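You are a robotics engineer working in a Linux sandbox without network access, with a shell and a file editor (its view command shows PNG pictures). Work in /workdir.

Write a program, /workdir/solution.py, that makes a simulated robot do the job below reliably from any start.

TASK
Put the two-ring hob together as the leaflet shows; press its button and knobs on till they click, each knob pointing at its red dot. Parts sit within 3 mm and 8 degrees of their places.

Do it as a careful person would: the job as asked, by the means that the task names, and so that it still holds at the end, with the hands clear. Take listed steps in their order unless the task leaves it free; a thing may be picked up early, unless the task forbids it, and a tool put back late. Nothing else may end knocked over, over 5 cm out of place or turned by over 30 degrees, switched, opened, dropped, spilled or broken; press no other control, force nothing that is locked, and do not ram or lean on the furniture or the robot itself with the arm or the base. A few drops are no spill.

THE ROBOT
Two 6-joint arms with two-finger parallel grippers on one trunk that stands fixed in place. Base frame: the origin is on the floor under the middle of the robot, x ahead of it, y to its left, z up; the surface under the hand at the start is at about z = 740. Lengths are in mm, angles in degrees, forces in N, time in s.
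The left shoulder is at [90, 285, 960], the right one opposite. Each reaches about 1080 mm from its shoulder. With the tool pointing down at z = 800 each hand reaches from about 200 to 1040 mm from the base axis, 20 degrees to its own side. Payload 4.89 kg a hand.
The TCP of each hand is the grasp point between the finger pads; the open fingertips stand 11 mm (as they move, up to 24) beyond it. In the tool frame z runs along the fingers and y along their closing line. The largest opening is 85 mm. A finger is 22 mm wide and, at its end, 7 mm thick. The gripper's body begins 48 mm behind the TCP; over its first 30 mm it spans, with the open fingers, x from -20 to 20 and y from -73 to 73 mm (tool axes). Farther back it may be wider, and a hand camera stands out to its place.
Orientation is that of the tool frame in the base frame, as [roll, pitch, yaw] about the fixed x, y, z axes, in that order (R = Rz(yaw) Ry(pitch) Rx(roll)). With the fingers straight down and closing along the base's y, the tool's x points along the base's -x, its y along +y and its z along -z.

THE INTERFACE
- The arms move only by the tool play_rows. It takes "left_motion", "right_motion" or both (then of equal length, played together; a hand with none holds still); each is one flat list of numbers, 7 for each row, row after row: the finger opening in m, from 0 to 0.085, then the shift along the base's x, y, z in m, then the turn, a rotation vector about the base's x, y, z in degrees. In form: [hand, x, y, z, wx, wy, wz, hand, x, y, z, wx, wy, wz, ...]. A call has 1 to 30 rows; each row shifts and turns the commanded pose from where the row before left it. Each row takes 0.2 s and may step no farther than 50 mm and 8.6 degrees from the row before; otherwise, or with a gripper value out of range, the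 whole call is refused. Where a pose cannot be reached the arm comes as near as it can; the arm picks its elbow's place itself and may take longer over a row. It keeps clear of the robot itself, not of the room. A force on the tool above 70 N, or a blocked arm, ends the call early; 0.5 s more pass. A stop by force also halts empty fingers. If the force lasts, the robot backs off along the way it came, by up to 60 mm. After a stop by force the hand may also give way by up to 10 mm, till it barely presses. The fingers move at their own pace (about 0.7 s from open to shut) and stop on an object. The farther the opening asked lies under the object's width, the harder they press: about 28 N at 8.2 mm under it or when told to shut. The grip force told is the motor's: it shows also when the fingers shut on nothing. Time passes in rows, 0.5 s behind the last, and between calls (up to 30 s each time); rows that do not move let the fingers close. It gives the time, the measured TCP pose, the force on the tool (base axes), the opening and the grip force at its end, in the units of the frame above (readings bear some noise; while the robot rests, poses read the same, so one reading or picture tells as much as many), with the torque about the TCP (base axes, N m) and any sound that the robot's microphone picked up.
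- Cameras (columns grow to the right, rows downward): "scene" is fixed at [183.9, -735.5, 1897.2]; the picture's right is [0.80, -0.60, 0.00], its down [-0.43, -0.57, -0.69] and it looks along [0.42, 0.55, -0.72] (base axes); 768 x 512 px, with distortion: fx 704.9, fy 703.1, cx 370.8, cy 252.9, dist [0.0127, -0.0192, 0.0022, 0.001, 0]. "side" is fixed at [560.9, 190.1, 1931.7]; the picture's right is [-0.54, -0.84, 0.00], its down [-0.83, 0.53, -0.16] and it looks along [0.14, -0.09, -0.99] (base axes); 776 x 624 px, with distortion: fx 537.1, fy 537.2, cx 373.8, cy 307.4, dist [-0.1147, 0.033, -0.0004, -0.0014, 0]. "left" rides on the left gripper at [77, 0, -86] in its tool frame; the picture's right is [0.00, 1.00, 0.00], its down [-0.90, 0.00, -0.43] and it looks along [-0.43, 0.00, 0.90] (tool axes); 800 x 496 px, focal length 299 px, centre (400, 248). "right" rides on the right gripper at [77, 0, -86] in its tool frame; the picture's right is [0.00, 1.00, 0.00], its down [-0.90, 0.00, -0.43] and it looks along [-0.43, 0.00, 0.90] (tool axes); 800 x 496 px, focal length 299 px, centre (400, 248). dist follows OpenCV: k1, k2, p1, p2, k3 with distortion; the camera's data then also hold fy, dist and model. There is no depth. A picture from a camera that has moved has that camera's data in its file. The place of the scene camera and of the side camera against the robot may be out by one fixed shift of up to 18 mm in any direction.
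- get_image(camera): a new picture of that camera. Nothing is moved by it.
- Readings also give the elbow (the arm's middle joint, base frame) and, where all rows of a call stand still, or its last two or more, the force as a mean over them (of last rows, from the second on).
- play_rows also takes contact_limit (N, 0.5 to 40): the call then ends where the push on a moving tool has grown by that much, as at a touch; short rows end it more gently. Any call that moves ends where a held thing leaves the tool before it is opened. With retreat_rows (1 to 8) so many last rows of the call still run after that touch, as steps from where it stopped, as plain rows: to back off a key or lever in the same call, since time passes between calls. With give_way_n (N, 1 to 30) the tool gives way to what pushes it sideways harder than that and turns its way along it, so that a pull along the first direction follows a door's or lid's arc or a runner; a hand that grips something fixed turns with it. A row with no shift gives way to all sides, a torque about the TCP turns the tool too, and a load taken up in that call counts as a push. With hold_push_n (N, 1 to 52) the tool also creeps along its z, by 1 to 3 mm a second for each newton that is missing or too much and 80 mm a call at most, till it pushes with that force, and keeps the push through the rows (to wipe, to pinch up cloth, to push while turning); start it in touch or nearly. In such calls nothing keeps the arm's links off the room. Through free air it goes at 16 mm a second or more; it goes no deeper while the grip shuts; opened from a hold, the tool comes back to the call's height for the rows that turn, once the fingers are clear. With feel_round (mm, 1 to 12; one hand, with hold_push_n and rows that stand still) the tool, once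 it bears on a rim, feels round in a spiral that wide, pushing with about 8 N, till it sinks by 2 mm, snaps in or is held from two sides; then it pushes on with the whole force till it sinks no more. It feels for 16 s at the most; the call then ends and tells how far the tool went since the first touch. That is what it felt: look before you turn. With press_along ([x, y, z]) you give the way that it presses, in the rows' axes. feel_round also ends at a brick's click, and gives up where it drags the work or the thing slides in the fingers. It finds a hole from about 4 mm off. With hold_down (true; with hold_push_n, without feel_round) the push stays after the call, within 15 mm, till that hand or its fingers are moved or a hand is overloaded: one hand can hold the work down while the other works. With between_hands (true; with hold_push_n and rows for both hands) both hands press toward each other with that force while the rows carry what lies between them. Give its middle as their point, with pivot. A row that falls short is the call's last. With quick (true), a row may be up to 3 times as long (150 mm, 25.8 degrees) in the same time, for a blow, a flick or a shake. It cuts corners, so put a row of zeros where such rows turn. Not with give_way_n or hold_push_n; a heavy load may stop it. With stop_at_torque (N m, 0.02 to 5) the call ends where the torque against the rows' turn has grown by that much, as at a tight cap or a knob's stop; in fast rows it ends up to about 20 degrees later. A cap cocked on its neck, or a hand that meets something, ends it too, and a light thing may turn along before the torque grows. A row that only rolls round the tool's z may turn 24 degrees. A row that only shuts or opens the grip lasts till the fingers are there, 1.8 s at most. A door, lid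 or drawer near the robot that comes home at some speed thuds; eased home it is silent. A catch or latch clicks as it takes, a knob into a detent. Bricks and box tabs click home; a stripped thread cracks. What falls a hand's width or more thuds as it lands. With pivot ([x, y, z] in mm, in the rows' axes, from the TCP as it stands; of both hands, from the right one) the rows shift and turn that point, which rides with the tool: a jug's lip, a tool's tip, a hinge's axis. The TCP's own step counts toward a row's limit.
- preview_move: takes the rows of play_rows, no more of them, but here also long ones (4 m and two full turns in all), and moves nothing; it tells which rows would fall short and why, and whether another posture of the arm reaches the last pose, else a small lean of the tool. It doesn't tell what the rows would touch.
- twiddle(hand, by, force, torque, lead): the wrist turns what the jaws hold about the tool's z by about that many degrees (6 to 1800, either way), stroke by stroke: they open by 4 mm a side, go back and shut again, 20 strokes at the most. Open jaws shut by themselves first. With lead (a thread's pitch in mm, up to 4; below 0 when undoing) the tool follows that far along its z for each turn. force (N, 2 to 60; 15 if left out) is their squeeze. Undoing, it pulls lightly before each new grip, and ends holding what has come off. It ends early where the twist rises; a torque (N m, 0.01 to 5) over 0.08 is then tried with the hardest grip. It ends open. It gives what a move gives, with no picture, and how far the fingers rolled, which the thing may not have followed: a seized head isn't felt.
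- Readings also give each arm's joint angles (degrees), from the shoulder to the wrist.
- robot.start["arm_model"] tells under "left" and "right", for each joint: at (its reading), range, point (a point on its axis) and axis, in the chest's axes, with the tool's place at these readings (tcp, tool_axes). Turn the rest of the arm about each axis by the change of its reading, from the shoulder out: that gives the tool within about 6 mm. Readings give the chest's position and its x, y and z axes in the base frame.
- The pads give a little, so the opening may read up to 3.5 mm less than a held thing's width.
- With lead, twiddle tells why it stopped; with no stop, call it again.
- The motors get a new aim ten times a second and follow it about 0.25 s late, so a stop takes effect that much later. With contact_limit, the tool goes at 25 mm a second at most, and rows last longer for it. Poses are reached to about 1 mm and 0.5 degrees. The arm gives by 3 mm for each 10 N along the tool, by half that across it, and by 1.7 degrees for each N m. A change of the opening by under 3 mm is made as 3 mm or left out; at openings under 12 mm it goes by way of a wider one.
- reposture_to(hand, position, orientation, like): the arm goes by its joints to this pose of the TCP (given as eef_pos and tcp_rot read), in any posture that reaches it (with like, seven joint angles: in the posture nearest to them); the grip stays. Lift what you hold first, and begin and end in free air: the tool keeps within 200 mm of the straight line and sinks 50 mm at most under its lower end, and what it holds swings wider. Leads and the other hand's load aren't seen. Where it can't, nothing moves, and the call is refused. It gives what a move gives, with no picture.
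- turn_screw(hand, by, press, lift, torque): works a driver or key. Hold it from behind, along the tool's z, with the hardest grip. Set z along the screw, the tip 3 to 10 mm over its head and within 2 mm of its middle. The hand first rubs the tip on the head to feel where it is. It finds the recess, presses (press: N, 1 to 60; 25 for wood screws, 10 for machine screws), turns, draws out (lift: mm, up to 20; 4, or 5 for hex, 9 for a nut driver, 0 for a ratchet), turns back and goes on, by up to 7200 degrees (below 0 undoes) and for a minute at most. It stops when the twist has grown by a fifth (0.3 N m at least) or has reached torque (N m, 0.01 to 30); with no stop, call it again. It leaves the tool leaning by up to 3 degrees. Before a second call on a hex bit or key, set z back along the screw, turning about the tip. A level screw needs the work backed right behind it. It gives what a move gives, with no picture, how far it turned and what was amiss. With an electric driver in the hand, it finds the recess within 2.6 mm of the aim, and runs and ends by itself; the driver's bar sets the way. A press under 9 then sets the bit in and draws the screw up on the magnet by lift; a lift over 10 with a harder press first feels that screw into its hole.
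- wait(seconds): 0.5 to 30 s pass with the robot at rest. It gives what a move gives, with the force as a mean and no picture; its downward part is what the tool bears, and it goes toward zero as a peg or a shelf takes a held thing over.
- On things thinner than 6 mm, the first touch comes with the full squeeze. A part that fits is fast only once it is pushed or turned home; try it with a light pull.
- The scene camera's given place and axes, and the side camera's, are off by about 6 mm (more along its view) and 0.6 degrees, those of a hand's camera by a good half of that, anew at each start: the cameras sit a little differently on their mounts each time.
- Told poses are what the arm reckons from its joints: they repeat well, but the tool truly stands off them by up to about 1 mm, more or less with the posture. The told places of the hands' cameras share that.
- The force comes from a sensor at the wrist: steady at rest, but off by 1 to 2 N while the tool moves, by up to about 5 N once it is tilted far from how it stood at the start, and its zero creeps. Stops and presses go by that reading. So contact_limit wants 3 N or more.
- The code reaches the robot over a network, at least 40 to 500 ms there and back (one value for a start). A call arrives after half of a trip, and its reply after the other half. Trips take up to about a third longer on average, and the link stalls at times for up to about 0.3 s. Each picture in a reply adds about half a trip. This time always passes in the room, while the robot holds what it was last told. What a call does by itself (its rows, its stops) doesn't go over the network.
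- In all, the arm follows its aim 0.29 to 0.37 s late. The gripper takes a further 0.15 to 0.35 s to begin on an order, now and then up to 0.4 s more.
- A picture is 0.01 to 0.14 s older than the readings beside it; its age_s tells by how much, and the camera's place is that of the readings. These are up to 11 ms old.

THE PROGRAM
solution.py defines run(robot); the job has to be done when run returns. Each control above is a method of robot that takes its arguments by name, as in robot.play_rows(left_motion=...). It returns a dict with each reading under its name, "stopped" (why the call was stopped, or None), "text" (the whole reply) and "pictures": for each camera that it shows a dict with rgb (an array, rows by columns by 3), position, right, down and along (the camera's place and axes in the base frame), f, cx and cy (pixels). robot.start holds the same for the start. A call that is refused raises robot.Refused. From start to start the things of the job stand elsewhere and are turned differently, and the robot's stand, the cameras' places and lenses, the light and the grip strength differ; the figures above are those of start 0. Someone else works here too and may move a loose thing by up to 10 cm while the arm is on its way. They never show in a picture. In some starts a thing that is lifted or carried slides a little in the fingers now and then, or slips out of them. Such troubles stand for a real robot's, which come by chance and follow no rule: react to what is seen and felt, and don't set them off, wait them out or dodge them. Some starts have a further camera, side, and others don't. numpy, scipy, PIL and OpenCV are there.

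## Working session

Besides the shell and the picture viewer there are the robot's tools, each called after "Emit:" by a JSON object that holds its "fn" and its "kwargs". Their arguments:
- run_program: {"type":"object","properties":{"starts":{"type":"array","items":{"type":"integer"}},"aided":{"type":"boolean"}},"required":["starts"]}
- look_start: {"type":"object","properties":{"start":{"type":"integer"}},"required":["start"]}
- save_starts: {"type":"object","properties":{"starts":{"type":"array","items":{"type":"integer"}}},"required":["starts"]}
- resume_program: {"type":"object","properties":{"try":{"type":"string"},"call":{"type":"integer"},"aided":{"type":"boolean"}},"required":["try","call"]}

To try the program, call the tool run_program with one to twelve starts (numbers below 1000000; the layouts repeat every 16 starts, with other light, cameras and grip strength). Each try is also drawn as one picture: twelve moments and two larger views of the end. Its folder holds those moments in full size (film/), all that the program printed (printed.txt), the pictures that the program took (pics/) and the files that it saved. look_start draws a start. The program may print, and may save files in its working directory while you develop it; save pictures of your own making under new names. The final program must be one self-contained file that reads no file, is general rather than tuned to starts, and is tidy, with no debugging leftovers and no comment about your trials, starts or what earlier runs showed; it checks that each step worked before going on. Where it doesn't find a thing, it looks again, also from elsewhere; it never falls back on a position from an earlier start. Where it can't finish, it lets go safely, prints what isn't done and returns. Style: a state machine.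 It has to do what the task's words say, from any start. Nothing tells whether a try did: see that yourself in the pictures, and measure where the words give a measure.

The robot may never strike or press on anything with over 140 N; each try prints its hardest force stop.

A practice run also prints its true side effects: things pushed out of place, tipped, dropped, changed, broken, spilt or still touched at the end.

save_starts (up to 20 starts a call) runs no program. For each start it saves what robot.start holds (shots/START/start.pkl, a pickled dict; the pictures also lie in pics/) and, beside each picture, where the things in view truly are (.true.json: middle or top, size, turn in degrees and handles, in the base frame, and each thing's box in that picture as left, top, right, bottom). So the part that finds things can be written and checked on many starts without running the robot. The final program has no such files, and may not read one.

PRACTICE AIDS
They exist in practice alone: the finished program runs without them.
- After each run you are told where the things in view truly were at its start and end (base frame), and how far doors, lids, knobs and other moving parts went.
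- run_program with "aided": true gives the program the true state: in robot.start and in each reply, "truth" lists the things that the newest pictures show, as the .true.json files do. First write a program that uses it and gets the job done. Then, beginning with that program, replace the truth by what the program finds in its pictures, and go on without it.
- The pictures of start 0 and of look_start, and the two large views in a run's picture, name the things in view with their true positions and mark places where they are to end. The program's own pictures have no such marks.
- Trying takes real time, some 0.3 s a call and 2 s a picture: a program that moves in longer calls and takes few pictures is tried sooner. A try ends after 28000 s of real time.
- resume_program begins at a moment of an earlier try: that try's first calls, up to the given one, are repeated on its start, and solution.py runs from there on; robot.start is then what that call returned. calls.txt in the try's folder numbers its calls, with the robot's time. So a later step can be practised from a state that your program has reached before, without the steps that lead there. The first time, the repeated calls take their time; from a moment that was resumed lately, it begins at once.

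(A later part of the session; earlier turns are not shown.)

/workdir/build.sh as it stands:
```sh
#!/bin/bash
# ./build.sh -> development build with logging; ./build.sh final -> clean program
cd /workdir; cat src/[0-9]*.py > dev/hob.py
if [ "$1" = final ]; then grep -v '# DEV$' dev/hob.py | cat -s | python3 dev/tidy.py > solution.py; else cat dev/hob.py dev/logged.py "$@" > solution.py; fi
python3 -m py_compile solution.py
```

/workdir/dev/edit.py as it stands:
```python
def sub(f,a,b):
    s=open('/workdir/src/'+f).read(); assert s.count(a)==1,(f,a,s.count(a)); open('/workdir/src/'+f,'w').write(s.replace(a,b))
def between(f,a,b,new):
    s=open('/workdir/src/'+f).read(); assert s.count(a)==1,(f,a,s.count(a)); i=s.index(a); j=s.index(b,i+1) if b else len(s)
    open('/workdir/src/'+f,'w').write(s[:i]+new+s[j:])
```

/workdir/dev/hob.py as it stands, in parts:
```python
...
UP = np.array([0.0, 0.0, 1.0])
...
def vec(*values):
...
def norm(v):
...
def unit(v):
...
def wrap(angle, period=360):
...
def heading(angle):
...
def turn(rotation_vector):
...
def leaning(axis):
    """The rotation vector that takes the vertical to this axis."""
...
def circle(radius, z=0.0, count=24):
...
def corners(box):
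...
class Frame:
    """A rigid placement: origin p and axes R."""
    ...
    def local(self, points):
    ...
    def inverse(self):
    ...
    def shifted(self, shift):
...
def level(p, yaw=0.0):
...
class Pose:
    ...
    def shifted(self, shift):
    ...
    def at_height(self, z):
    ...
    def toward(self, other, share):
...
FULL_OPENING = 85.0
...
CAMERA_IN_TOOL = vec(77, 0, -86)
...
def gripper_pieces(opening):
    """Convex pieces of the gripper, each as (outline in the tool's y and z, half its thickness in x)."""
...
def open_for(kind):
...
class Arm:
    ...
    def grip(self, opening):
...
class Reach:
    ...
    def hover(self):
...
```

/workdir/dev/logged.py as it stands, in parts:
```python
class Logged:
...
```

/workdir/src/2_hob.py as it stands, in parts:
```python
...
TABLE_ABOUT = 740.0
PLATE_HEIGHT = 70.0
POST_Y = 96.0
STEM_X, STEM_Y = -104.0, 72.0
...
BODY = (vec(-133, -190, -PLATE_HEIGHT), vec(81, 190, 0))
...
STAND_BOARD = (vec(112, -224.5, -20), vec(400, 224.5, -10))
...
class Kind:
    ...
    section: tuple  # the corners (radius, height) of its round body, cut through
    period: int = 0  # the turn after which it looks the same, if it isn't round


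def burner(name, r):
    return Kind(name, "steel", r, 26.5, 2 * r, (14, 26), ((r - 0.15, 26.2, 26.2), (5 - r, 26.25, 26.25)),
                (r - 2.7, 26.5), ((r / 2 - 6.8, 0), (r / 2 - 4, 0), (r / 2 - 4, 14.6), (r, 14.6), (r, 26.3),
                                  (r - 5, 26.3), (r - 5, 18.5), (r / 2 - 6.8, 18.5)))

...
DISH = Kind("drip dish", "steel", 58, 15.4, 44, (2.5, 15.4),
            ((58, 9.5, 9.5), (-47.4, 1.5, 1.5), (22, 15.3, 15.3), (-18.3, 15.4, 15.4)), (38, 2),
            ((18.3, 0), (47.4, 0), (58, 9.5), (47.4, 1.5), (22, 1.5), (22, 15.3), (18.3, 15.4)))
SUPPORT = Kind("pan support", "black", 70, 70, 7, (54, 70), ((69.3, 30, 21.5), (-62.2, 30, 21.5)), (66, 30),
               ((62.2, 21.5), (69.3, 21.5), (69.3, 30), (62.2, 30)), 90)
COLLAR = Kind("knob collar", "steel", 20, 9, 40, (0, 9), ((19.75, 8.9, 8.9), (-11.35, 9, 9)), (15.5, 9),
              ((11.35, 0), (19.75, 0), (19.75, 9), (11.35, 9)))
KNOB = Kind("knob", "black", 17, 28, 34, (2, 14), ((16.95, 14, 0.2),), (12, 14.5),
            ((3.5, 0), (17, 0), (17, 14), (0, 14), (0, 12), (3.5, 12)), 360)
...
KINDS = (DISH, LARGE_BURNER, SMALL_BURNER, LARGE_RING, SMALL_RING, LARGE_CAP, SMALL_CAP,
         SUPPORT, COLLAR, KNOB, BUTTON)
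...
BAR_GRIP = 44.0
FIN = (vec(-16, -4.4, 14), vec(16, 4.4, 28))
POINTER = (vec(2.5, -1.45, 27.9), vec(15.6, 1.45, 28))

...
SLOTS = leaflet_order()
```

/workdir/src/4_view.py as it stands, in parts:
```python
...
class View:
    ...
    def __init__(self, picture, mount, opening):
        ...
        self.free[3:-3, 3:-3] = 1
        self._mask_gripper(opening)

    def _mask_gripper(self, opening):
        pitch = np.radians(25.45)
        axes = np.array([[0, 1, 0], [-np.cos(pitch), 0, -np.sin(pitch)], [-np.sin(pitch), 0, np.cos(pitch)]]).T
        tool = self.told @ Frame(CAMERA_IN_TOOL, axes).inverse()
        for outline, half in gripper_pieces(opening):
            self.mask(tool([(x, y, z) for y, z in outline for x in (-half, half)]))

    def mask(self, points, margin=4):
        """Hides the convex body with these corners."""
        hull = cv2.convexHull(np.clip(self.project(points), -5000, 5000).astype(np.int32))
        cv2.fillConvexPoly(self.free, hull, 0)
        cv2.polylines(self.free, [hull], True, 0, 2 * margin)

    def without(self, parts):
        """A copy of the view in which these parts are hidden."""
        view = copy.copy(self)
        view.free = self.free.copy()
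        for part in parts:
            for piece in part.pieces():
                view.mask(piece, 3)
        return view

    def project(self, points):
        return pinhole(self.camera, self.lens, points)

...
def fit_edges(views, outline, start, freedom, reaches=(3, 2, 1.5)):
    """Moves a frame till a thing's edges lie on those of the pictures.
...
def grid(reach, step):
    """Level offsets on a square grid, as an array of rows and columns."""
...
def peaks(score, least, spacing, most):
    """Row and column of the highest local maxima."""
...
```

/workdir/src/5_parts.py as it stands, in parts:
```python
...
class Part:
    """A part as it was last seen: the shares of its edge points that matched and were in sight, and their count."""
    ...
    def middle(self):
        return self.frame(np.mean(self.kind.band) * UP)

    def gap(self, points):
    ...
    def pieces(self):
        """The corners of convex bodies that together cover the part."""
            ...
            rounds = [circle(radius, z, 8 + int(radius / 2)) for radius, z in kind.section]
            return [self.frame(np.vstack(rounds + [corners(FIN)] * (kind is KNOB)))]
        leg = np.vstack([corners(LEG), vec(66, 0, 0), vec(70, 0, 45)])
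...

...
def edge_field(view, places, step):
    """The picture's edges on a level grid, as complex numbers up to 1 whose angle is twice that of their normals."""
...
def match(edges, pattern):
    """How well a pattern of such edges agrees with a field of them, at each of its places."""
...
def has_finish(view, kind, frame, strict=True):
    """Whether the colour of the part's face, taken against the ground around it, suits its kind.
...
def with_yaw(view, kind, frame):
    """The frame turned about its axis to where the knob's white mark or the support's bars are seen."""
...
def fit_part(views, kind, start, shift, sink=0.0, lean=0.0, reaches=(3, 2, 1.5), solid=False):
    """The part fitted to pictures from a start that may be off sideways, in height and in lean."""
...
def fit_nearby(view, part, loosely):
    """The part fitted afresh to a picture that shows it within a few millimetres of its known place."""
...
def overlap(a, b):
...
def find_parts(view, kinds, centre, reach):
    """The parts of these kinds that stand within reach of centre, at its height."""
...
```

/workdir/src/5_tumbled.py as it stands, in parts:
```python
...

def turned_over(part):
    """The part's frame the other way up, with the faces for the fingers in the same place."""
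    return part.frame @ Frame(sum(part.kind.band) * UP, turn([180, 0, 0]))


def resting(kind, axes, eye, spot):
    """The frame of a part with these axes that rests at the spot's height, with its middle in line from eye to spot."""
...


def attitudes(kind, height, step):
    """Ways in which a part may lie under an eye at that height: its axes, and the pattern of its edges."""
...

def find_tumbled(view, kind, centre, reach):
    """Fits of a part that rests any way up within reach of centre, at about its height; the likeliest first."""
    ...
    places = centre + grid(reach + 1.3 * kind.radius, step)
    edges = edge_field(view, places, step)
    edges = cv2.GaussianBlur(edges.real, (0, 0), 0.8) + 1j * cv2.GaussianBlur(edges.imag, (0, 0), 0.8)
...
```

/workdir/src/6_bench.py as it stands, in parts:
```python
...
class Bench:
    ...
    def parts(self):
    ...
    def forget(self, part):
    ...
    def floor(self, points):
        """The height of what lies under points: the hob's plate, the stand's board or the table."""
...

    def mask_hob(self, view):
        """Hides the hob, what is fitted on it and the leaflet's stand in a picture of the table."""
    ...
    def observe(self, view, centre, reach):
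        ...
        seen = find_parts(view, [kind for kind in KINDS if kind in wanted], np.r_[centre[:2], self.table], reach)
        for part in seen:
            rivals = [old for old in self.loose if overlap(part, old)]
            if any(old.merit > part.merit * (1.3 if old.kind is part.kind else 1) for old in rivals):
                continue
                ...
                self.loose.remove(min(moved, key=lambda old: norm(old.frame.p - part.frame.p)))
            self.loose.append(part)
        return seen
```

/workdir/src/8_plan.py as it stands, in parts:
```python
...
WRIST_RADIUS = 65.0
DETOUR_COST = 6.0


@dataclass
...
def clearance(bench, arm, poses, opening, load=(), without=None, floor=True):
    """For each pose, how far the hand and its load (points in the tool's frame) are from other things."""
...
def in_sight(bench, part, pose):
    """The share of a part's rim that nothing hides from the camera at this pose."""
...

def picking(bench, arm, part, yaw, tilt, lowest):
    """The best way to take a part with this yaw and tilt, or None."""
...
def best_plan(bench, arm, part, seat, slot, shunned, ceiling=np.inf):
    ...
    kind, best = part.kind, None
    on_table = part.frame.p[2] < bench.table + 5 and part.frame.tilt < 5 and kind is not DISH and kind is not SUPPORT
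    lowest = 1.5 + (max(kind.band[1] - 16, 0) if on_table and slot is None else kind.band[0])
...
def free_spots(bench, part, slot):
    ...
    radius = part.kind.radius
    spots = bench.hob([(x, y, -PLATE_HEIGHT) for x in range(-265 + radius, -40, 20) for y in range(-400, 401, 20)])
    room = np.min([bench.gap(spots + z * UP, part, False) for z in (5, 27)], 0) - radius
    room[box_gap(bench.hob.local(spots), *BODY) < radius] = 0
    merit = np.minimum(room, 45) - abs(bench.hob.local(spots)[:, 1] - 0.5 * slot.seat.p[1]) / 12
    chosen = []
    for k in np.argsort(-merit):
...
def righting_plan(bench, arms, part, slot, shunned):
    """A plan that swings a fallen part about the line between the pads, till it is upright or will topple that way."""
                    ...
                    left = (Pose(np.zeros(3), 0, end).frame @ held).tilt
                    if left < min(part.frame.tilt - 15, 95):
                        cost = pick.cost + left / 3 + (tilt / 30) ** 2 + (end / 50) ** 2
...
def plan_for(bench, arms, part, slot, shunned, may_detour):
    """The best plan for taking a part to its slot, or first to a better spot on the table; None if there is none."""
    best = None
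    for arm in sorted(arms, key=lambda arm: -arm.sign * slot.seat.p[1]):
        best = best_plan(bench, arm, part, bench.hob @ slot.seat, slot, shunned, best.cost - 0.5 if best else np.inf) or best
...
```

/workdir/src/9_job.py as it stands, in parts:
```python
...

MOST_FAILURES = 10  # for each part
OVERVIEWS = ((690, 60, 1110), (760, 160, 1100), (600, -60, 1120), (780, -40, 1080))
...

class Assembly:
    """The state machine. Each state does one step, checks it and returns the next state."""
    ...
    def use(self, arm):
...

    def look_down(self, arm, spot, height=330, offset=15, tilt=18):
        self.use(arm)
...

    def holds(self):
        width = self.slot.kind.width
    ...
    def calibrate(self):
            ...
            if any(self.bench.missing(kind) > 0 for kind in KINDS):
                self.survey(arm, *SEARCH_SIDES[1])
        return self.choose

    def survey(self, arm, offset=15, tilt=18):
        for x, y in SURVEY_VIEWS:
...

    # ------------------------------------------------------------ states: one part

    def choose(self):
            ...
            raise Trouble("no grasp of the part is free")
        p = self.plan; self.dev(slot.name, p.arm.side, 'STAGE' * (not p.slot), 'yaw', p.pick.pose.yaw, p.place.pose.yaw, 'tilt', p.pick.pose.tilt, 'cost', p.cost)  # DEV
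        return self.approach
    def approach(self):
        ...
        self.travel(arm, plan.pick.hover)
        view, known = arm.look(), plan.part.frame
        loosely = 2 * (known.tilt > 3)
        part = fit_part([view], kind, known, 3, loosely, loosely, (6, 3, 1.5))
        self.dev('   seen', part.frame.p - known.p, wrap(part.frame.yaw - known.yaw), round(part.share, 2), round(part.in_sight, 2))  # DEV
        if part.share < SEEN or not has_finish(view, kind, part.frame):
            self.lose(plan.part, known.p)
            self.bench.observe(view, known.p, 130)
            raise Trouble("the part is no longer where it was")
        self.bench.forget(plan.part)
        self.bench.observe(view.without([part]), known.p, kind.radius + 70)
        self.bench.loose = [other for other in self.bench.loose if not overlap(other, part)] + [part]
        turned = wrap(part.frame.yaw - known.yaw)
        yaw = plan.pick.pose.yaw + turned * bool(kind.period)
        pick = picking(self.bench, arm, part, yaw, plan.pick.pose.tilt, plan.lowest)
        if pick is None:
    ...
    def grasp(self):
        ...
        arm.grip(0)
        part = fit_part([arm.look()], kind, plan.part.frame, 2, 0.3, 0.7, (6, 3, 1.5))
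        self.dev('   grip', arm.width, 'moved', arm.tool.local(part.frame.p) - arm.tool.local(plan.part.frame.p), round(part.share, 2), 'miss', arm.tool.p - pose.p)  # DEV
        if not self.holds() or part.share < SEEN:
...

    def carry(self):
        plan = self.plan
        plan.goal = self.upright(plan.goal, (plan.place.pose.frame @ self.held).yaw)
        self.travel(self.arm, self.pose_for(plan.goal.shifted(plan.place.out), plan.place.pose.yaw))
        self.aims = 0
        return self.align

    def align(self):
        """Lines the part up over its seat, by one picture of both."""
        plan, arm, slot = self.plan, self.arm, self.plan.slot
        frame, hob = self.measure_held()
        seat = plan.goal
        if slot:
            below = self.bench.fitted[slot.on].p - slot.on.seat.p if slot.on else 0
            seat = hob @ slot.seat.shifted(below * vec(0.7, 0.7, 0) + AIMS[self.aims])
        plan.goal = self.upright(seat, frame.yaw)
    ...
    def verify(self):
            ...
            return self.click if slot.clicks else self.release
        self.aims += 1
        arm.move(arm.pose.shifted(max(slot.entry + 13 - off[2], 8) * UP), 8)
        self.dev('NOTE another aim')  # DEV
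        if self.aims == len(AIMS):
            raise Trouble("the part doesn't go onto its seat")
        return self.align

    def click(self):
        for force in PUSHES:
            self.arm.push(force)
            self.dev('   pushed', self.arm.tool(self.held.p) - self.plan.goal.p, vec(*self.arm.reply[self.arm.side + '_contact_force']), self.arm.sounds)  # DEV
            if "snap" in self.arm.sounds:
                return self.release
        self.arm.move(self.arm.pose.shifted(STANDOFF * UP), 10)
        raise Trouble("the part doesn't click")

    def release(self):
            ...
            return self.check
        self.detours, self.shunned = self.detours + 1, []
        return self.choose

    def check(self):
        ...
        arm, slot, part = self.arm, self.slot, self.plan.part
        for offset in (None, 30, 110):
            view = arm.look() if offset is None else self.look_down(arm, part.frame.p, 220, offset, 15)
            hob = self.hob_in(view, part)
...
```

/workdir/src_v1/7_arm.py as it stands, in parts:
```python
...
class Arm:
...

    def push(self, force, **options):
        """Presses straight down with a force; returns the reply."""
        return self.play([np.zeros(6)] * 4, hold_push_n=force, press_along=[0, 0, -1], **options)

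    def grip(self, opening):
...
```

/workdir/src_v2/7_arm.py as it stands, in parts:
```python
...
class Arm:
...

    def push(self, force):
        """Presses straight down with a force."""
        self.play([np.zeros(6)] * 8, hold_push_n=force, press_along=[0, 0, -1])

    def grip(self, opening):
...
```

```bash
cd /workdir && python3 - <<'E'
import sys; sys.path.insert(0,'dev')
from edit import *
sub('2_hob.py','''    period: int = 0  # the turn after which it looks the same, if it isn't round
''','''    period: int = 0  # the turn after which it looks the same, if it isn't round

    @property
    def waist(self):
        """The height of the middle of its widest round wall."""
        return np.mean([z for radius, z in self.section if radius == max(self.section)[0]])
''')
sub('2_hob.py','FIN = (vec(-16, -4.4, 14), vec(16, 4.4, 28))\n','')
sub('5_parts.py','return self.frame(np.mean(self.kind.band) * UP)','return self.frame(self.kind.waist * UP)')
sub('5_parts.py','rounds + [corners(FIN)] * (kind is KNOB)','rounds + [circle(4.4, kind.height, 8)]')
between('4_view.py','        self._mask_gripper(opening)','    def project(','''        self._mask_gripper(opening)

    def _mask_gripper(self, opening):
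        pitch = np.radians(25.45)
        axes = np.array([[0, 1, 0], [-np.cos(pitch), 0, -np.sin(pitch)], [-np.sin(pitch), 0, np.cos(pitch)]]).T
        tool = self.told @ Frame(CAMERA_IN_TOOL, axes).inverse()
        for outline, half in gripper_pieces(opening):
            self._mask(tool([(x, y, z) for y, z in outline for x in (-half, half)]), 4)

    def _mask(self, points, margin):
        hull = cv2.convexHull(np.clip(self.project(points), -5000, 5000).astype(np.int32))
        cv2.fillConvexPoly(self.free, hull, 0)
        cv2.polylines(self.free, [hull], True, 0, 2 * margin)

    def without(self, bodies, margin=3):
        """A copy of the view in which convex bodies, given by their corners, are hidden."""
        view = copy.copy(self)
        view.free = self.free.copy()
        for points in bodies:
            view._mask(points, margin)
        return view

''')
between('5_tumbled.py','def turned_over(','def resting(','''def turned_over(part):
    """The part's frame the other way up, with its middle in the same place."""
    return part.frame @ Frame(2 * part.kind.waist * UP, turn([180, 0, 0]))


''')
between('5_tumbled.py','def find_tumbled(',None,'''def fit_tumbled(views, kind, start):
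    """The part fitted from a rough start. A support is known by its bars, the others by their round bodies."""
    if kind is SUPPORT:
        return fit_part(views, kind, with_yaw(views[0], kind, start), 5, 5, 6, (8, 6, 4, 2, 1.5))
    return fit_part(views, kind, start, 4, 5, 10, (5, 3, 2, 1.5), solid=True)


def find_tumbled(view, kind, centre, within):
    """Fits of a part that rests any way up at about centre's height, at places that within accepts; best first."""
    step, eye = 1.4, view.camera.p
    places = centre + grid(LOOK_ROUND + 1.3 * kind.radius, step)
    allowed = within(places)
    if not allowed.any():
        return []
    rows, columns = np.nonzero(allowed)
    margin = int(1.3 * kind.radius / step)
    window = np.s_[max(rows.min() - margin, 0):rows.max() + margin, max(columns.min() - margin, 0):columns.max() + margin]
    places, allowed = places[window], allowed[window]
    edges = edge_field(view, places, step)
    edges = cv2.GaussianBlur(edges.real, (0, 0), 0.8) + 1j * cv2.GaussianBlur(edges.imag, (0, 0), 0.8)
    guesses = []
    for axes, pattern in attitudes(kind, (eye - centre)[2], step):
        score = match(edges, pattern) * allowed
        guesses += [(score[peak], places[peak], axes) for peak in peaks(score, 0.3, 15, 5)]
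    spots, fits = np.zeros((0, 3)), []
    for _, spot, axes in sorted(guesses, key=lambda guess: -guess[0]):
        if len(fits) < 100 and np.sum(norm(spots - spot) < 15) < 10:
            start = resting(kind, turn(leaning(unit(eye - spot))) @ axes, eye, spot)
            spots = np.vstack([spots, spot])
            fits.append(fit_tumbled([view], kind, start))
    return sorted((fit for fit in fits if has_finish(view, kind, fit.frame, False)), key=lambda fit: -fit.evidence)


def make_out(views, guess):
    """Fits for how a part lies, from close pictures of it from several sides; best first."""
    kind = guess.kind
    spot = np.r_[guess.middle[:2], guess.points()[:, 2].min()]
    singles = [guess] + [fit for view in views for fit in find_tumbled(view, kind, spot, 30)[:6]]
    starts = [fit.frame for fit in singles] + [turned_over(fit) for fit in singles if kind is not SUPPORT]
    return sorted((fit_tumbled(views, kind, start) for start in starts), key=lambda fit: -fit.evidence)


''')
between('5_tumbled.py','def find_tumbled(','    edges = edge_field(','''def find_tumbled(view, kind, centre, reach, floor=None):
    """Fits of a part that rests any way up within reach of centre, at about its height; best first.

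    floor, if given, tells the height of what lies under a place; the places that it doesn't suit are left out.
    """
    step, eye = 1.4, view.camera.p
    places = centre + grid(reach + 1.3 * kind.radius, step)
    allowed = (norm(places - centre) < reach) & (abs(floor(places) - centre[2]) < 40 if floor else True)
    if not allowed.any():
        return []
''')
between('6_bench.py','    def mask_hob(','        for part in seen:','''    def table_in(self, view):
        """The view with the hob, what is fitted on it and the leaflet's stand hidden."""
        bodies = [self.hob(corners(box)[1::2]) for box in (BODY, STAND_BOARD)]
        bodies += [Part(slot.kind, self.hob @ frame).points() for slot, frame in self.fitted.items()
                   if slot.kind is not SUPPORT]
        return view.without(bodies, 1)

    def stands_on_table(self, part):
        return part.frame.tilt < 6 and abs(part.frame.p[2] - self.table) < 3.5

    def could_lie(self, part):
        """Whether a part that seems to be seen rests on something, and isn't its known twin."""
        points = part.points()
        return (-10 < self.gap(points).min() < 6 and points[:, 2].min() > self.table - 4 - 30 * (part.kind is SUPPORT)
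                and all(norm(other.middle - part.middle) > part.kind.radius
                        for other in self.parts() if other.kind is part.kind))

    def suspects(self, view, kind, centre, reach):
        """What may be a missing part in a picture: first what stands on the table, then what lies anyhow anywhere."""
        table, centre = self.table_in(view), np.r_[centre[:2], self.table]
        yield from filter(self.could_lie, find_parts(table, [kind], centre, reach))
        floors = ((table, 0), (view, PLATE_HEIGHT), (view, PLATE_HEIGHT + 25))
        fits = [fit for seen, z in floors for fit in find_tumbled(seen, kind, centre + z * UP, reach, self.floor)]
        tried = []
        for fit in sorted(fits, key=lambda fit: -fit.evidence):
            is_new = all(norm(fit.middle - other.middle) > 25 for other in tried)
            if len(tried) < 3 and fit.evidence > 3 and is_new and self.could_lie(fit):
                tried.append(fit)
                yield fit

    def observe(self, view, centre, reach, but=None):
        """Brings the standing parts, but for one kind, up to date from a picture of the table."""
        wanted = [slot.kind for slot in SLOTS if slot not in self.fitted and slot.kind is not but]
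        kinds = [kind for kind in KINDS if kind in wanted]
        seen = find_parts(self.table_in(view), kinds, np.r_[centre[:2], self.table], reach)
''')
sub('6_bench.py','''            self.loose.append(part)
        return seen
''','''            self.loose.append(part)
''')
sub('6_bench.py',"if any(old.merit > part.merit","if any(old.fallen or old.merit > part.merit")
sub('8_plan.py','''def picking(''','''def vantage(bench, arm, target, height, offset, tilt):
    """A pose for looking at a target from about that height, raised till the hand is clear of things; or None."""
    poses = (arm.viewpoint(target, arm.outward(target, offset), tilt, height + more) for more in range(0, 201, 40))
    return next((pose for pose in poses if arm.reaches(pose) and clearance(bench, arm, [pose], FULL_OPENING) > 15), None)


def picking(''')
sub('8_plan.py',"on_table = part.frame.p[2] < bench.table + 5 and part.frame.tilt < 5 and kind is not DISH and kind is not SUPPORT","on_table = bench.stands_on_table(part) and kind not in (DISH, SUPPORT)")
sub('8_plan.py','''    best = None
    for arm in sorted(arms, key=lambda arm: -arm.sign''','''    if part.fallen:
        return None if part.kind in (DISH, SUPPORT) else righting_plan(bench, arms, part, slot, shunned)
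    best = None
    for arm in sorted(arms, key=lambda arm: -arm.sign''')
sub('8_plan.py',"if left < min(part.frame.tilt - 15, 95):","if left < TOPPLES or end == tilt:")
sub('8_plan.py',"DETOUR_COST = 6.0\n","DETOUR_COST = 6.0\nTOPPLES = 73.0  # put down with less tilt than this, a part falls toward its right side\n")
sub('8_plan.py',"""    merit = np.minimum(room, 45) - abs(bench.hob.local(spots)[:, 1] - 0.5 * slot.seat.p[1]) / 12
""","""    x, y, _ = bench.hob.local(spots).T
    merit = np.minimum(np.minimum(room, 45), x - TABLE_FRONT - radius) - abs(y - 0.5 * slot.seat.p[1]) / 12
""")
sub('8_plan.py',"range(-265 + radius, -40, 20)","range(TABLE_FRONT + 25 + radius, -40, 20)")
sub('2_hob.py',"PLATE_HEIGHT = 70.0\n","TABLE_FRONT = -290\nPLATE_HEIGHT = 70.0\n")
sub('7_arm.py','''    def push(self, force):
        """Presses straight down with a force."""
        self.play([np.zeros(6)] * 8, hold_push_n=force, press_along=[0, 0, -1])
''','''    def push(self, force, **options):
        """Presses straight down with a force."""
        self.touched(self.play([np.zeros(6)] * 8, hold_push_n=force, press_along=[0, 0, -1], **options)["stopped"] and None, None)
''')
sub('7_arm.py','''        self.touched(self.play([np.zeros(6)] * 8, hold_push_n=force, press_along=[0, 0, -1], **options)["stopped"] and None, None)''','''        self.play([np.zeros(6)] * 8, hold_push_n=force, press_along=[0, 0, -1], **options)''')

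J='9_job.py'
between(J,'MOST_FAILURES =','class Assembly','''MOST_FAILURES = 15  # for each part
OVERVIEWS = ((690, 60, 1110), (760, 160, 1100), (600, -60, 1120), (780, -40, 1080))
CALIBRATION_VIEWS = ((200, -15, 200), (150, 0, 190), (95, 12, 190), (15, 12, 200), (15, 32, 190))
SURVEY_SPOTS = ((-200, 100), (-190, 380), (-20, 370), (130, 350))
SEARCH_SIDES = ((15, 18), (70, 25), (-10, 5), (130, 10))
CLOSE_SIDES = ((15, 18), (90, 45), (90, -12), (15, 45), (170, -12), (170, 40))
SEEN = 0.55     # the share of its edges by which a part is known where it is expected
MOST_AIMS = 6
PUSHES = (25, 30, 36)


''')
between(J,'    def look_down(','    def holds(','''    def look_from(self, arm, pose):
        if pose is None:
            raise Trouble(f"the {arm.side} hand has no room to look from")
        self.use(arm)
        arm.opening = FULL_OPENING
        self.travel(arm, pose)
        return arm.look()

    def hob_in(self, view, part):
        """The hob's frame as this picture has it, free of the arm's own error at this pose."""
        hidden = [other for other in self.bench.parts() if other not in self.bench.loose] + [part]
        view = view.without(piece for other in hidden for piece in other.pieces())
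        frame, share, _ = fit_edges([view], plate_edges, self.bench.hob, [1.2, 1.2, 0.7, 0, 0, 0.15], (5, 3, 1.5))
        self.dev('   hob', self.bench.hob.local(frame.p), round(frame.yaw - self.bench.hob.yaw, 2), round(share, 2))  # DEV
        return frame if share > 0.5 else self.bench.hob

''')
between(J,'    def survey(','    # ------------------------------------------------------------ states: one part','''    def survey_spots(self, arm):
        return [arm.hob(vec(x, arm.sign * y, -PLATE_HEIGHT)) for x, y in SURVEY_SPOTS]

    def survey(self, arm, side=SEARCH_SIDES[0]):
        for spot in self.survey_spots(arm):
            self.bench.observe(self.look_from(arm, vantage(self.bench, arm, spot, 330, *side)), spot, 265)

    def search(self):
        """Looks for a missing part: where it was last, then over the table and the hob, each time from another side."""
        bench, kind = self.bench, self.slot.kind
        if self.searches == len(SEARCH_SIDES):
            return self.give_up
        side = SEARCH_SIDES[self.searches]
        self.searches += 1
        looks = [(arm, spot) for arm in self.arms
                 for spot in self.survey_spots(arm) + [arm.hob(vec(-20, arm.sign * 90, -PLATE_HEIGHT))]]
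        if self.last_seen is not None:
            looks.sort(key=lambda look: norm(look[1] - self.last_seen))
            looks.insert(0, (self.arm, np.r_[self.last_seen[:2], bench.table]))
        for arm, spot in looks:
            if pose := vantage(bench, arm, spot, 300, *side):
                view = self.look_from(arm, pose)
                bench.observe(view, spot, 220, but=kind)
                if any(map(self.inspect, bench.suspects(view, kind, spot, 200))):
                    self.searches = 0
                    return self.choose
        raise Trouble("the part isn't in sight")

    def inspect(self, suspect):
        """Looks closely from three sides whether this is the missing part, and how it lies."""
        bench, kind = self.bench, suspect.kind
        arm = min(self.arms, key=lambda arm: norm(arm.base - suspect.middle) - 80 * (arm is self.arm))
        poses = filter(None, (vantage(bench, arm, suspect.middle, 140 + kind.radius, *side) for side in CLOSE_SIDES))
        poses = sorted(poses, key=lambda pose: -round(in_sight(bench, suspect, pose), 1))[:3]
        views = [self.look_from(arm, pose) for pose in sorted(poses, key=lambda pose: abs(pose.yaw - arm.pose.yaw))]
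        if suspect.points()[:, 2].max() < bench.hob.p[2] + 5:
            views = [bench.table_in(view) for view in views]
        part = next(filter(bench.could_lie, make_out(views, suspect)), None) if len(views) > 1 else None
        self.dev('NOTE suspect', suspect.middle, round(suspect.frame.tilt), round(suspect.share, 2), '->', *((part.middle, round(part.frame.tilt), round(part.share, 2), round(part.evidence)) if part else ()))  # DEV
        if part is None or part.share < 0.65:
            return False
        if kind is COLLAR and part.frame.tilt > 90:
            part.frame = turned_over(part)
        if not part.fallen:
            part.frame = with_yaw(views[0], kind, part.frame)
        if bench.stands_on_table(part):
            part.frame = level(np.r_[part.frame.p[:2], bench.table], part.frame.yaw)
        bench.loose.append(part)
        return True

''')
sub(J,"self.survey(arm, *SEARCH_SIDES[1])","self.survey(arm, SEARCH_SIDES[1])")
between(J,"        view, known = arm.look(), plan.part.frame","        pick = picking(",'''        view, known = arm.look(), plan.part.frame
        standing = self.bench.stands_on_table(plan.part)
        part = fit_nearby(view, plan.part, 0 if standing else 1.5)
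        self.dev('   seen', part.frame.p - known.p, wrap(part.frame.yaw - known.yaw), round(part.share, 2), round(part.in_sight, 2))  # DEV
        self.bench.forget(plan.part)
        if part.share < SEEN or not has_finish(view, kind, part.frame, standing):
            self.lose(plan.part, known.p)
            raise Trouble("the part is no longer where it was")
        self.bench.observe(view.without(part.pieces()), known.p, kind.radius + 70)
        self.bench.loose = [other for other in self.bench.loose if not (standing and overlap(other, part))] + [part]
        yaw = plan.pick.pose.yaw + (wrap(part.frame.yaw - known.yaw) if kind.period and not part.fallen else 0)
''')
between(J,"        part = fit_part([arm.look()], kind, plan.part.frame, 2, 0.3, 0.7","        self.dev('   grip'",'''        loosely = 0.5 if self.bench.stands_on_table(plan.part) else 3
        part = plan.part if plan.part.fallen else fit_nearby(arm.look(), plan.part, loosely)
''')
between(J,"    def carry(self):","    def align(self):",'''    def carry(self):
        plan = self.plan
        if plan.righting:
            self.travel(self.arm, plan.place.hover)
            plan.goal = plan.place.pose.frame @ self.held
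            return self.lower
        plan.goal = self.upright(plan.goal, (plan.place.pose.frame @ self.held).yaw)
        self.travel(self.arm, self.pose_for(plan.goal.shifted(plan.place.out), plan.place.pose.yaw))
        self.aims = 0
        return self.align

''')
sub(J,"if plan.righting:","if plan.part.fallen:")
sub(J," + AIMS[self.aims])",")")
between(J,"        self.aims += 1\n        arm.move(arm.pose.shifted(max","    def click(",'''        self.aims += 1
        self.dev('NOTE another aim')  # DEV
        if self.aims % 2:
            return self.feel
        arm.move(arm.pose.shifted(max(slot.entry + 13 - off[2], 8) * UP), 8)
        if self.aims == MOST_AIMS:
            raise Trouble("the part doesn't go onto its seat")
        return self.align

    def feel(self):
        """Circles the part on the edge that it has caught on, till it sinks in."""
        self.arm.push(9, feel_round=2.5)
        self.dev('NOTE felt', self.arm.tool(self.held.p) - self.plan.goal.p, vec(*self.arm.reply[self.arm.side + '_contact_force']), self.arm.sounds, self.arm.reply['stopped'])  # DEV
        return self.verify

''')
sub(J,'''        self.detours, self.shunned = self.detours + 1, []
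        return self.choose
''','''        self.detours += 1
        self.lose(plan.part, plan.part.middle)
        return self.search if self.detours < MOST_FAILURES else self.give_up
''')
sub(J,"view = arm.look() if offset is None else self.look_down(arm, part.frame.p, 220, offset, 15)","view = arm.look() if side is None else self.look_from(arm, vantage(self.bench, arm, part.frame.p, 220, *side))")
sub(J,"for offset in (None, 30, 110):","for side in (None, (30, 15), (110, 15)):")
E
./build.sh; sed -n '/def approach/,/def grasp/p' src/9_job.py; cat dev/replay.py | head -50
```

```text
    def approach(self):
        """Hovers over the part and makes sure that it is still there, with room for the fingers."""
        plan, arm, kind = self.plan, self.plan.arm, self.slot.kind
        self.use(arm)
        arm.opening = open_for(kind)
        self.travel(arm, plan.pick.hover)
        view, known = arm.look(), plan.part.frame
        standing = self.bench.stands_on_table(plan.part)
        part = fit_nearby(view, plan.part, 0 if standing else 1.5)
        self.dev('   seen', part.frame.p - known.p, wrap(part.frame.yaw - known.yaw), round(part.share, 2), round(part.in_sight, 2))  # DEV
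        self.bench.forget(plan.part)
        if part.share < SEEN or not has_finish(view, kind, part.frame, standing):
            self.lose(plan.part, known.p)
            raise Trouble("the part is no longer where it was")
        self.bench.observe(view.without(part.pieces()), known.p, kind.radius + 70)
        self.bench.loose = [other for other in self.bench.loose if not (standing and overlap(other, part))] + [part]
        yaw = plan.pick.pose.yaw + (wrap(part.frame.yaw - known.yaw) if kind.period and not part.fallen else 0)
        pick = picking(self.bench, arm, part, yaw, plan.pick.pose.tilt, plan.lowest)
        if pick is None:
            raise Trouble("the grasp is no longer free")
        self.plan = replace(plan, part=part, pick=pick)
        return self.grasp

    def grasp(self):
"""replay(run, stop): re-runs the run's own solution.py on its logged replies; returns (module, assembly) at call number stop."""
import importlib.util,os,sys,pickle,tempfile,numpy as np
sys.path.insert(0,'/workdir/dev')
import geo,log,glob
class Stop(BaseException): pass
class Fake:
    class Refused(Exception): pass
    def __init__(s,run,stop):
        s.L=log.load(run);s.k=0;s.stop=stop;s.pk=0
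        s.fs=[f for f in sorted(glob.glob(f'/workdir/runs/{run}/pics/*.png'),key=lambda f:int(f.split('/')[-1].split('_')[0])) if '/000_' not in f]
        cal=pickle.load(open(f'/workdir/runs/{run}/cal.pkl','rb'))
        s.start=cal['start'] if 'start' in cal else pickle.load(open(f'/workdir/shots/{run.split("start")[1]}/start.pkl','rb'))
    def __getattr__(s,name):
        def call(**k):
            if s.k>=min(s.stop,len(s.L)): raise Stop
            n,nm,kw,r=s.L[s.k];s.k+=1
            assert nm==name,(n,nm,name)
            r=dict(r)
            if name=='get_image': r['pictures']={k['camera']:geo.load(s.fs[s.pk][:-4])};s.pk+=1
            return r
        return call
def load(run,source=None):
    spec=importlib.util.spec_from_file_location('sol',source or f'/workdir/runs/{run}/solution.py');m=importlib.util.module_from_spec(spec);sys.modules['sol']=m;spec.loader.exec_module(m);return m
def replay(run,stop,m=None):
    m=m or load(run);cwd=os.getcwd();os.chdir(tempfile.mkdtemp())
    a=m.Assembly(m.Logged(Fake(run,stop)))
    try: a.run()
    except Stop: pass
    os.chdir(cwd);return m,a
```

```bash
cd /workdir && cat > dev/exp_feel.py <<'E'


class Skewed(Assembly):
    rng = np.random.default_rng(1)

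    def lower(self):
        if self.plan.slot and self.aims == 0:
            off = self.rng.uniform(1.5, 2.5) * heading(self.rng.uniform(0, 360))
            self.dev('NOTE skew', off)
            self.plan.goal = self.plan.goal.shifted(off)
        return super().lower()


def run(robot):
    Skewed(Logged(robot)).run()
E
./build.sh dev/exp_feel.py
```

```text
(no output)
```

Emit:
{"fn": "run_program", "kwargs": {"starts": [13]}}

```text
start 13: the program ran to its end; ended at 806 s after 480 calls; force stops 0; side effects: none; picture: runs/014_start13/film.png
truly, at the start (base frame, mm): drip dish middle [531.0, 438.0, 747.0], turned 154.0 degrees; large burner middle [728.0, -267.0, 753.0], turned -15.0 degrees; large flame ring middle [852.0, 301.0, 747.0], turned 7.0 degrees; large burner cap middle [503.0, -189.0, 747.0], turned 90.0 degrees; pan support middle [726.0, 380.0, 775.0], turned -84.0 degrees; knob collar middle [640.0, 262.0, 744.0], turned 66.0 degrees; drip dish middle [566.0, -370.0, 747.0], turned -85.0 degrees; small burner middle [740.0, 243.0, 753.0], turned 89.0 degrees; small flame ring middle [874.0, -263.0, 747.0], turned 177.0 degrees; small burner cap middle [531.0, 247.0, 747.0], turned -152.0 degrees; pan support middle [759.0, -420.0, 775.0], turned 30.0 degrees; knob collar middle [624.0, -254.0, 744.0], turned 38.0 degrees; gas knob middle [548.0, 137.0, 754.0], turned -11.0 degrees; gas knob middle [562.0, -10.0, 754.0], turned -93.0 degrees; igniter button middle [502.0, 60.0, 748.0], turned -48.0 degrees; two-ring hob middle [721.0, 5.0, 786.0], turned -90.0 degrees
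truly, at the end (base frame, mm): drip dish middle [738.0, 101.0, 817.0], turned 134.0 degrees; large burner middle [739.0, 101.0, 827.0], turned 7.0 degrees; large flame ring middle [739.0, 101.0, 843.0], turned -11.0 degrees; large burner cap middle [739.0, 100.0, 852.0], turned 121.0 degrees; pan support middle [738.0, 102.0, 837.0], turned -89.0 degrees; knob collar middle [634.0, 78.0, 814.0], turned 47.0 degrees; drip dish middle [738.0, -91.0, 817.0], turned -67.0 degrees; small burner middle [738.0, -91.0, 827.0], turned 72.0 degrees; small flame ring middle [737.0, -91.0, 843.0], turned -168.0 degrees; small burner cap middle [737.0, -90.0, 852.0], turned 178.0 degrees; pan support middle [738.0, -90.0, 837.0], turned 90.0 degrees; knob collar middle [633.0, -67.0, 814.0], turned 68.0 degrees; gas knob middle [634.0, 77.0, 833.0], turned -87.0 degrees; gas knob middle [634.0, -67.0, 833.0], turned -87.0 degrees; igniter button middle [634.0, 5.0, 819.0], turned -47.0 degrees; shower body middle [721.0, 730.0, 765.0], turned -90.0 degrees
left drip dish: the fingers didn't close on the part as planned
left drip dish: the part is no longer where it was
small burner: the grasp is no longer free
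The hob is put together.
```

```bash
cd /workdir && grep -E "yaw|NOTE [sf]|touch|seated|pushed|placed|TROUBLE" runs/014_start13/dev.txt | sed -E 's/ +/ /g' | cut -c1-130
```

```text
[92 #52] left drip dish left yaw -60.0 -90.0 tilt 0 cost 0.22
[114 #64] TROUBLE the fingers didn't close on the part as planned
[116 #65] left drip dish left yaw -30.0 -60.0 tilt 0 cost 0.36
[119 #68] TROUBLE the part is no longer where it was
[136 #81] NOTE suspect [528.3 354. 749.7] 0 0.91 -> [528. 353.4 749.5] 0 0.91 374
[136 #81] left drip dish left yaw -70.0 -90.0 tilt 0 cost 0.22
[164 #94] NOTE skew [ 1.9 -0.6 0. ]
[169 #98] touch at [ 0.1 0.1 18.1] [0.4 0.3 0.6] True 
[171 #99] touch at [ 0.4 -0.5 18. ] [0.7 0.8 1.1] True 
[171 #100] seated [ 2.2 -1.1 17.6] [ 0.3 0.6 -0. ] 0
[176 #101] NOTE felt [-1.2 -0.8 -0.4] [0.2 0. 1.4] stopped in row 8 (left hand): it sank and bears again, or is held from two side
[176 #102] seated [ 0.7 -1.2 -0.2] [ 0. 0.1 -0. ] 0
[180 #106] placed [ 0.3 -0.1 -0.2] [-0.1 -0.2 0. ] 30.94 0.91
[180 #106] right drip dish right yaw 70.0 90.0 tilt 0 cost 0.21
[206 #121] NOTE skew [ 1.6 -0.5 0. ]
[212 #125] touch at [ 0.5 0.1 17.9] [-0.4 0.6 0.5] True 
[214 #126] touch at [-0.3 0.1 18. ] [-0.1 0.4 0.8] True 
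[214 #127] seated [ 1.3 -0.4 17.9] [ 0. 0.4 -0. ] 0
[220 #128] NOTE felt [-1.2 1.9 -0.6] [-0.7 -0.1 0.7] stopped in row 8 (right hand): it sank and bears again, or is held from two s
[220 #129] seated [ 0.2 1.4 -0.1] [-0.1 0. 0. ] 0
[224 #133] placed [ 0.1 -0.4 -0.1] [-0.1 0.1 0. ] 19.52 0.92
[224 #133] large burner right yaw 70.0 90.0 tilt 0 cost 0.07
[244 #146] NOTE skew [-1.6 0.8 0. ]
[250 #150] touch at [ 0. -0.1 14.1] [0.1 0.5 0.8] True 
[252 #151] touch at [ 0. -0.1 14.1] [0.2 0.8 0.8] True 
[252 #152] seated [-1.6 0.8 14.4] [-0. 0. 0.] 0
[261 #153] NOTE felt [ 1.3 -2.1 -0. ] [-0.4 0.2 0.8] stopped in row 8 (right hand): it sank and bears again, or is held from two s
[261 #154] seated [-0.4 -1.7 0.2] [ 0.1 -0.4 0. ] 0
[266 #158] placed [0. 0.3 0. ] [ 0. -0.1 0. ] 20.0 0.93
[266 #158] small burner right yaw 80.0 60.0 tilt 10 cost 0.9
[272 #163] TROUBLE the grasp is no longer free
[273 #164] small burner left yaw -70.0 -90.0 tilt 0 cost 0.58
[304 #181] NOTE skew [-2. 1.3 0. ]
[310 #185] touch at [ 0.4 0.4 13.7] [0.5 0.3 1.3] True 
[312 #186] touch at [ 0.4 0.4 13.7] [0.5 0.1 1.3] True 
[312 #187] seated [-1.4 2. 13.9] [ 0.1 0.4 -0. ] 0
[316 #188] NOTE felt [ 1.8 -1. -0.2] [ 0.3 -0.1 1.5] stopped in row 8 (left hand): it sank and bears again, or is held from two si
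[316 #189] seated [-0.4 0.5 0.1] [-0.4 0.2 0. ] 0
[319 #192] placed [-0.2 0.3 -0.1] [-0.4 -0.2 0. ] -20.03 0.88
[319 #192] large flame ring left yaw -90.0 -110.0 tilt 0 cost 1.61
[340 #205] NOTE skew [2. 0.4 0. ]
[346 #209] touch at [ 0.8 -0.4 4.5] [ 0.1 -0.8 0.9] True 
[348 #210] touch at [-0.8 0.2 -0.3] [-0.2 -0.4 1. ] True 
[348 #211] seated [1.2 0.4 0. ] [ 0.4 0.4 -0. ] 0
[353 #215] placed [0.6 0.1 0. ] [-0.2 -0.2 0. ] -19.66 0.91
[353 #215] small flame ring right yaw 110.0 120.0 tilt 10 cost 1.91
[382 #231] NOTE skew [-2.2 -0.5 0. ]
[388 #235] touch at [ 0.1 -0.2 4.3] [0. 0.9 0. ] True 
[390 #236] touch at [-0. -0.2 4.3] [0. 0.9 0.2] True 
[390 #237] seated [-2.6 -0.5 4.4] [-0.6 1. 0. ] 0
[399 #238] NOTE felt [ 2.6 -1.5 -0.4] [-0.8 3.1 0.7] stopped in row 8 (right hand): it sank and bears again, or is held from two s
[399 #239] seated [-0.1 -2.1 -0.1] [ 0.4 1.1 -0. ] 0
[403 #243] placed [ 0.1 -0.1 0.1] [-0.2 0. 0. ] 10.55 0.94
[403 #243] large cap left yaw -110.0 -80.0 tilt 0 cost 1.36
[434 #258] NOTE skew [ 0.4 -1.8 0. ]
[441 #262] touch at [ 0.8 -0.4 4.3] [-0.3 0.5 2. ] True 
[442 #263] touch at [-0.2 -0.2 3.8] [0.7 0. 0.3] True 
[442 #264] seated [ 0.4 -2. 3.3] [-2.1 0.1 0. ] 0
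[454 #265] NOTE felt [ 1.9 1.9 -1.3] [-0.8 0.2 2.3] stopped in row 8 (left hand): it sank and bears again, or is held from two sid
[454 #266] seated [ 2.3 0.4 -0.7] [ 0.6 1.2 -0. ] 0
[458 #270] placed [ 1.1 -0.9 -0.2] [-0.4 -0.2 0. ] 31.08 0.81
[458 #270] small cap right yaw 120.0 90.0 tilt 0 cost 1.29
[489 #286] NOTE skew [-1.7 0.5 0. ]
[496 #290] touch at [-0. 0.2 0.1] [-0.3 0.6 0.2] True 
[496 #291] seated [-1.5 0.4 -0. ] [-0. 0.5 0. ] 0
[501 #295] placed [-0.4 0.5 0. ] [-0. 0.1 0. ] -29.88 0.87
[501 #295] left pan support left yaw -39.5 -45.1 tilt 20 cost 0.8
[529 #311] NOTE skew [-1.3 0.9 0. ]
[536 #315] touch at [ 0.6 -0.6 0.6] [ 0. 1.3 -1.4] True 
[536 #316] seated [-0.2 0.6 0.4] [ 0.2 0.1 -0. ] 0.39
[540 #319] placed [-0.2 0.5 -0.1] [ 0.3 0.1 -0. ] 45.52 0.89
[540 #319] right pan support right yaw 75.06 135.0 tilt 10 cost 0.45
[568 #335] NOTE skew [-0.1 1.7 0. ]
[574 #339] touch at [-0.4 -0.9 6.9] [ 0.5 0.7 -3.9] True 
[577 #340] touch at [-0.4 -0.6 1. ] [-0.3 0. -2.9] True 
[577 #341] seated [-0.8 0.9 0.9] [ 0.1 -0.1 0. ] -0.06
[581 #345] placed [0.4 0.9 0.3] [ 0.2 -0.1 0. ] 134.83 0.91
[581 #345] left knob collar left yaw -130.0 -150.0 tilt 0 cost 0.32
[605 #359] NOTE skew [-0.4 2.2 0. ]
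[611 #363] touch at [ 0.1 -1.2 5.6] [ 0.6 -2.9 0.1] True 
[613 #364] touch at [ 0.6 -1.2 0.2] [ 0.3 -1.8 1.7] True 
[613 #365] seated [ 0. 1. -0.3] [ 0.2 -0. 0. ] 0
[618 #369] placed [-0.3 0.7 -0. ] [ 0.1 0.1 -0. ] -20.06 0.97
[618 #369] right knob collar right yaw 120.0 140.0 tilt 0 cost 0.28
[643 #384] NOTE skew [ 2. -0.2 0. ]
[650 #388] touch at [-0.2 0.1 8.4] [-0.4 0.6 -0.8] True 
[651 #389] touch at [-0.6 0.2 7. ] [-0.3 0.8 -0.4] True 
[653 #390] touch at [-0.3 -0.2 6.5] [-1. -0.4 -0.8] True 
[653 #391] seated [0.9 0.4 7.3] [ 6.1 9.5 -0. ] 0
[660 #392] NOTE felt [-1.9 -0.5 1.1] [0.1 1.5 0.1] stopped in row 8 (right hand): it sank and bears again, or is held from two sid
[660 #393] seated [-0.4 -1.2 0.2] [ 1.8 0.7 -0. ] 0
[665 #397] placed [-0.8 0.5 0.2] [-0.3 -0.3 0. ] 20.32 1.0
[665 #397] left knob left yaw -150.0 -227.8 tilt 0 cost 2.99
[690 #411] NOTE skew [-0.4 -2.4 0. ]
[696 #415] touch at [ 0.2 0.3 12.7] [0.1 0. 1.8] True 
[698 #416] touch at [ 0.1 0.1 12.7] [0. 0.2 1.6] True 
[698 #417] seated [-0.3 -2.7 12.8] [-0.1 -0.2 0. ] 0.11
[704 #418] NOTE felt [1. 2.6 1.2] [0.2 0.7 2. ] stopped in row 8 (left hand): it sank and bears again, or is held from two sides; 
[704 #419] seated [0.2 0. 1.6] [ 0.1 -0.4 0. ] 0.79
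[706 #420] pushed [ 1.8 1.1 -3.5] [-4.9 0. 21.7] snap
[711 #424] placed [ 0.2 -0.2 -0.1] [-0.2 0.1 0. ] 1.18 0.9
[711 #424] right knob right yaw 170.0 172.3 tilt 0 cost 2.41
[738 #439] NOTE skew [-0.3 2. 0. ]
[744 #443] touch at [ 0.1 -0.1 13.4] [-0.3 0.7 -0.1] True 
[746 #444] touch at [ 0. -0.1 13.4] [-0.3 0.7 -0.3] True 
[746 #445] seated [-0.5 1.9 13.3] [-0.2 -0.2 0. ] -0.14
[751 #446] NOTE felt [ 0. -1.5 1.5] [-0.1 0.2 1.7] stopped in row 8 (right hand): it sank and bears again, or is held from two sid
[751 #447] seated [-0.2 0.1 1.6] [-0.5 -0.5 0. ] -0.36
[754 #448] pushed [ 0.9 -2. -2. ] [-4.8 -1.9 23.1] snap
[759 #452] placed [ 0.2 -0.1 0.2] [-0.2 0. 0. ] 2.24 0.94
[759 #452] igniter button left yaw -100.0 -100.0 tilt 0 cost 0.04
[785 #467] NOTE skew [ 1.6 -0.3 0. ]
[791 #471] touch at [-0.1 0.1 9.6] [0.1 0.8 2.8] True 
[792 #472] touch at [-0.1 0.1 9.6] [0.1 0.6 3.1] True 
[792 #473] seated [ 1.6 -0.2 9.5] [ 0.2 0.3 -0. ] 0
[797 #474] NOTE felt [-1.4 0.5 -1.5] [0.5 0.3 1.4] snap stopped in row 8 (left hand): it sank and bears again, or is held from two
[797 #475] seated [ 0.1 1. -1.3] [ 0.2 -0.2 0. ] 0
[801 #478] placed [ 0.1 -0.3 -0.1] [ 0.3 0. -0. ] 0.08 0.97
```

```bash
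cd /workdir && cat > dev/exp_drop.py <<'E'


class Dropper(Assembly):
    dropped = set()

    def carry(self):
        plan, arm = self.plan, self.arm
        if self.slot not in self.dropped and not plan.part.fallen and self.slot.kind not in SPARED:
            self.dropped.add(self.slot)
            load = Part(plan.part.kind, self.held).points()
            for _ in range(50):
                goal = plan.pick.hover.toward(plan.place.hover, self.rng.uniform(*SHARE))
                goal = goal.at_height(plan.place.hover.p[2] + self.rng.uniform(-10, 50))
                goal.tilt += self.rng.uniform(-1, 1) * (10 if plan.part.kind in (DISH, SUPPORT) else SKEW)
                if arm.reaches(goal) and clearance(self.bench, arm, [goal], 85, load, plan.part) > 10:
                    self.travel(arm, goal)
                    self.dev('NOTE drop at', self.bench.hob.local(arm.tool(self.held.p)), (arm.tool @ self.held).tilt)
                    arm.grip(open_for(plan.part.kind))
                    arm.grip(0)
                    raise Trouble("dropped")
        return super().carry()


def run(robot):
    a = Dropper(Logged(robot))
    a.rng = np.random.default_rng(int(abs(robot.start["left_eef_pos"][0]) * 10) + SEED)
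    a.run()
E
echo "SPARED, SHARE, SKEW, SEED = (DISH,), (0, 0.6), 45, 0" > dev/cfg.py
./build.sh dev/exp_drop.py dev/cfg.py; cat > dev/sum2.py <<'E'
import sys,re,glob
for run in sys.argv[1:]:
  for d in sorted(glob.glob(f'/workdir/runs/{run}*')):
    print('==',d.split('/')[-1])
    for l in open(d+'/dev.txt'):
        l=re.sub(r'\s+',' ',l).replace('[ ','[').replace('NOTE ','')
        if re.search(r'\] (suspect|drop|felt|TROUBLE (?!dropped))| yaw ',l): print(re.sub(r'^\[\d+ ','[',l)[:130])
E
python3 - <<'E'
import sys; sys.path.insert(0,'/workdir/dev')
from edit import *
sub('9_job.py',"'tilt', p.pick.pose.tilt, 'cost'","'tilt', p.pick.pose.tilt, p.place.pose.tilt, 'cost'")
E
./build.sh dev/exp_drop.py dev/cfg.py
```

```text
(no output)
```

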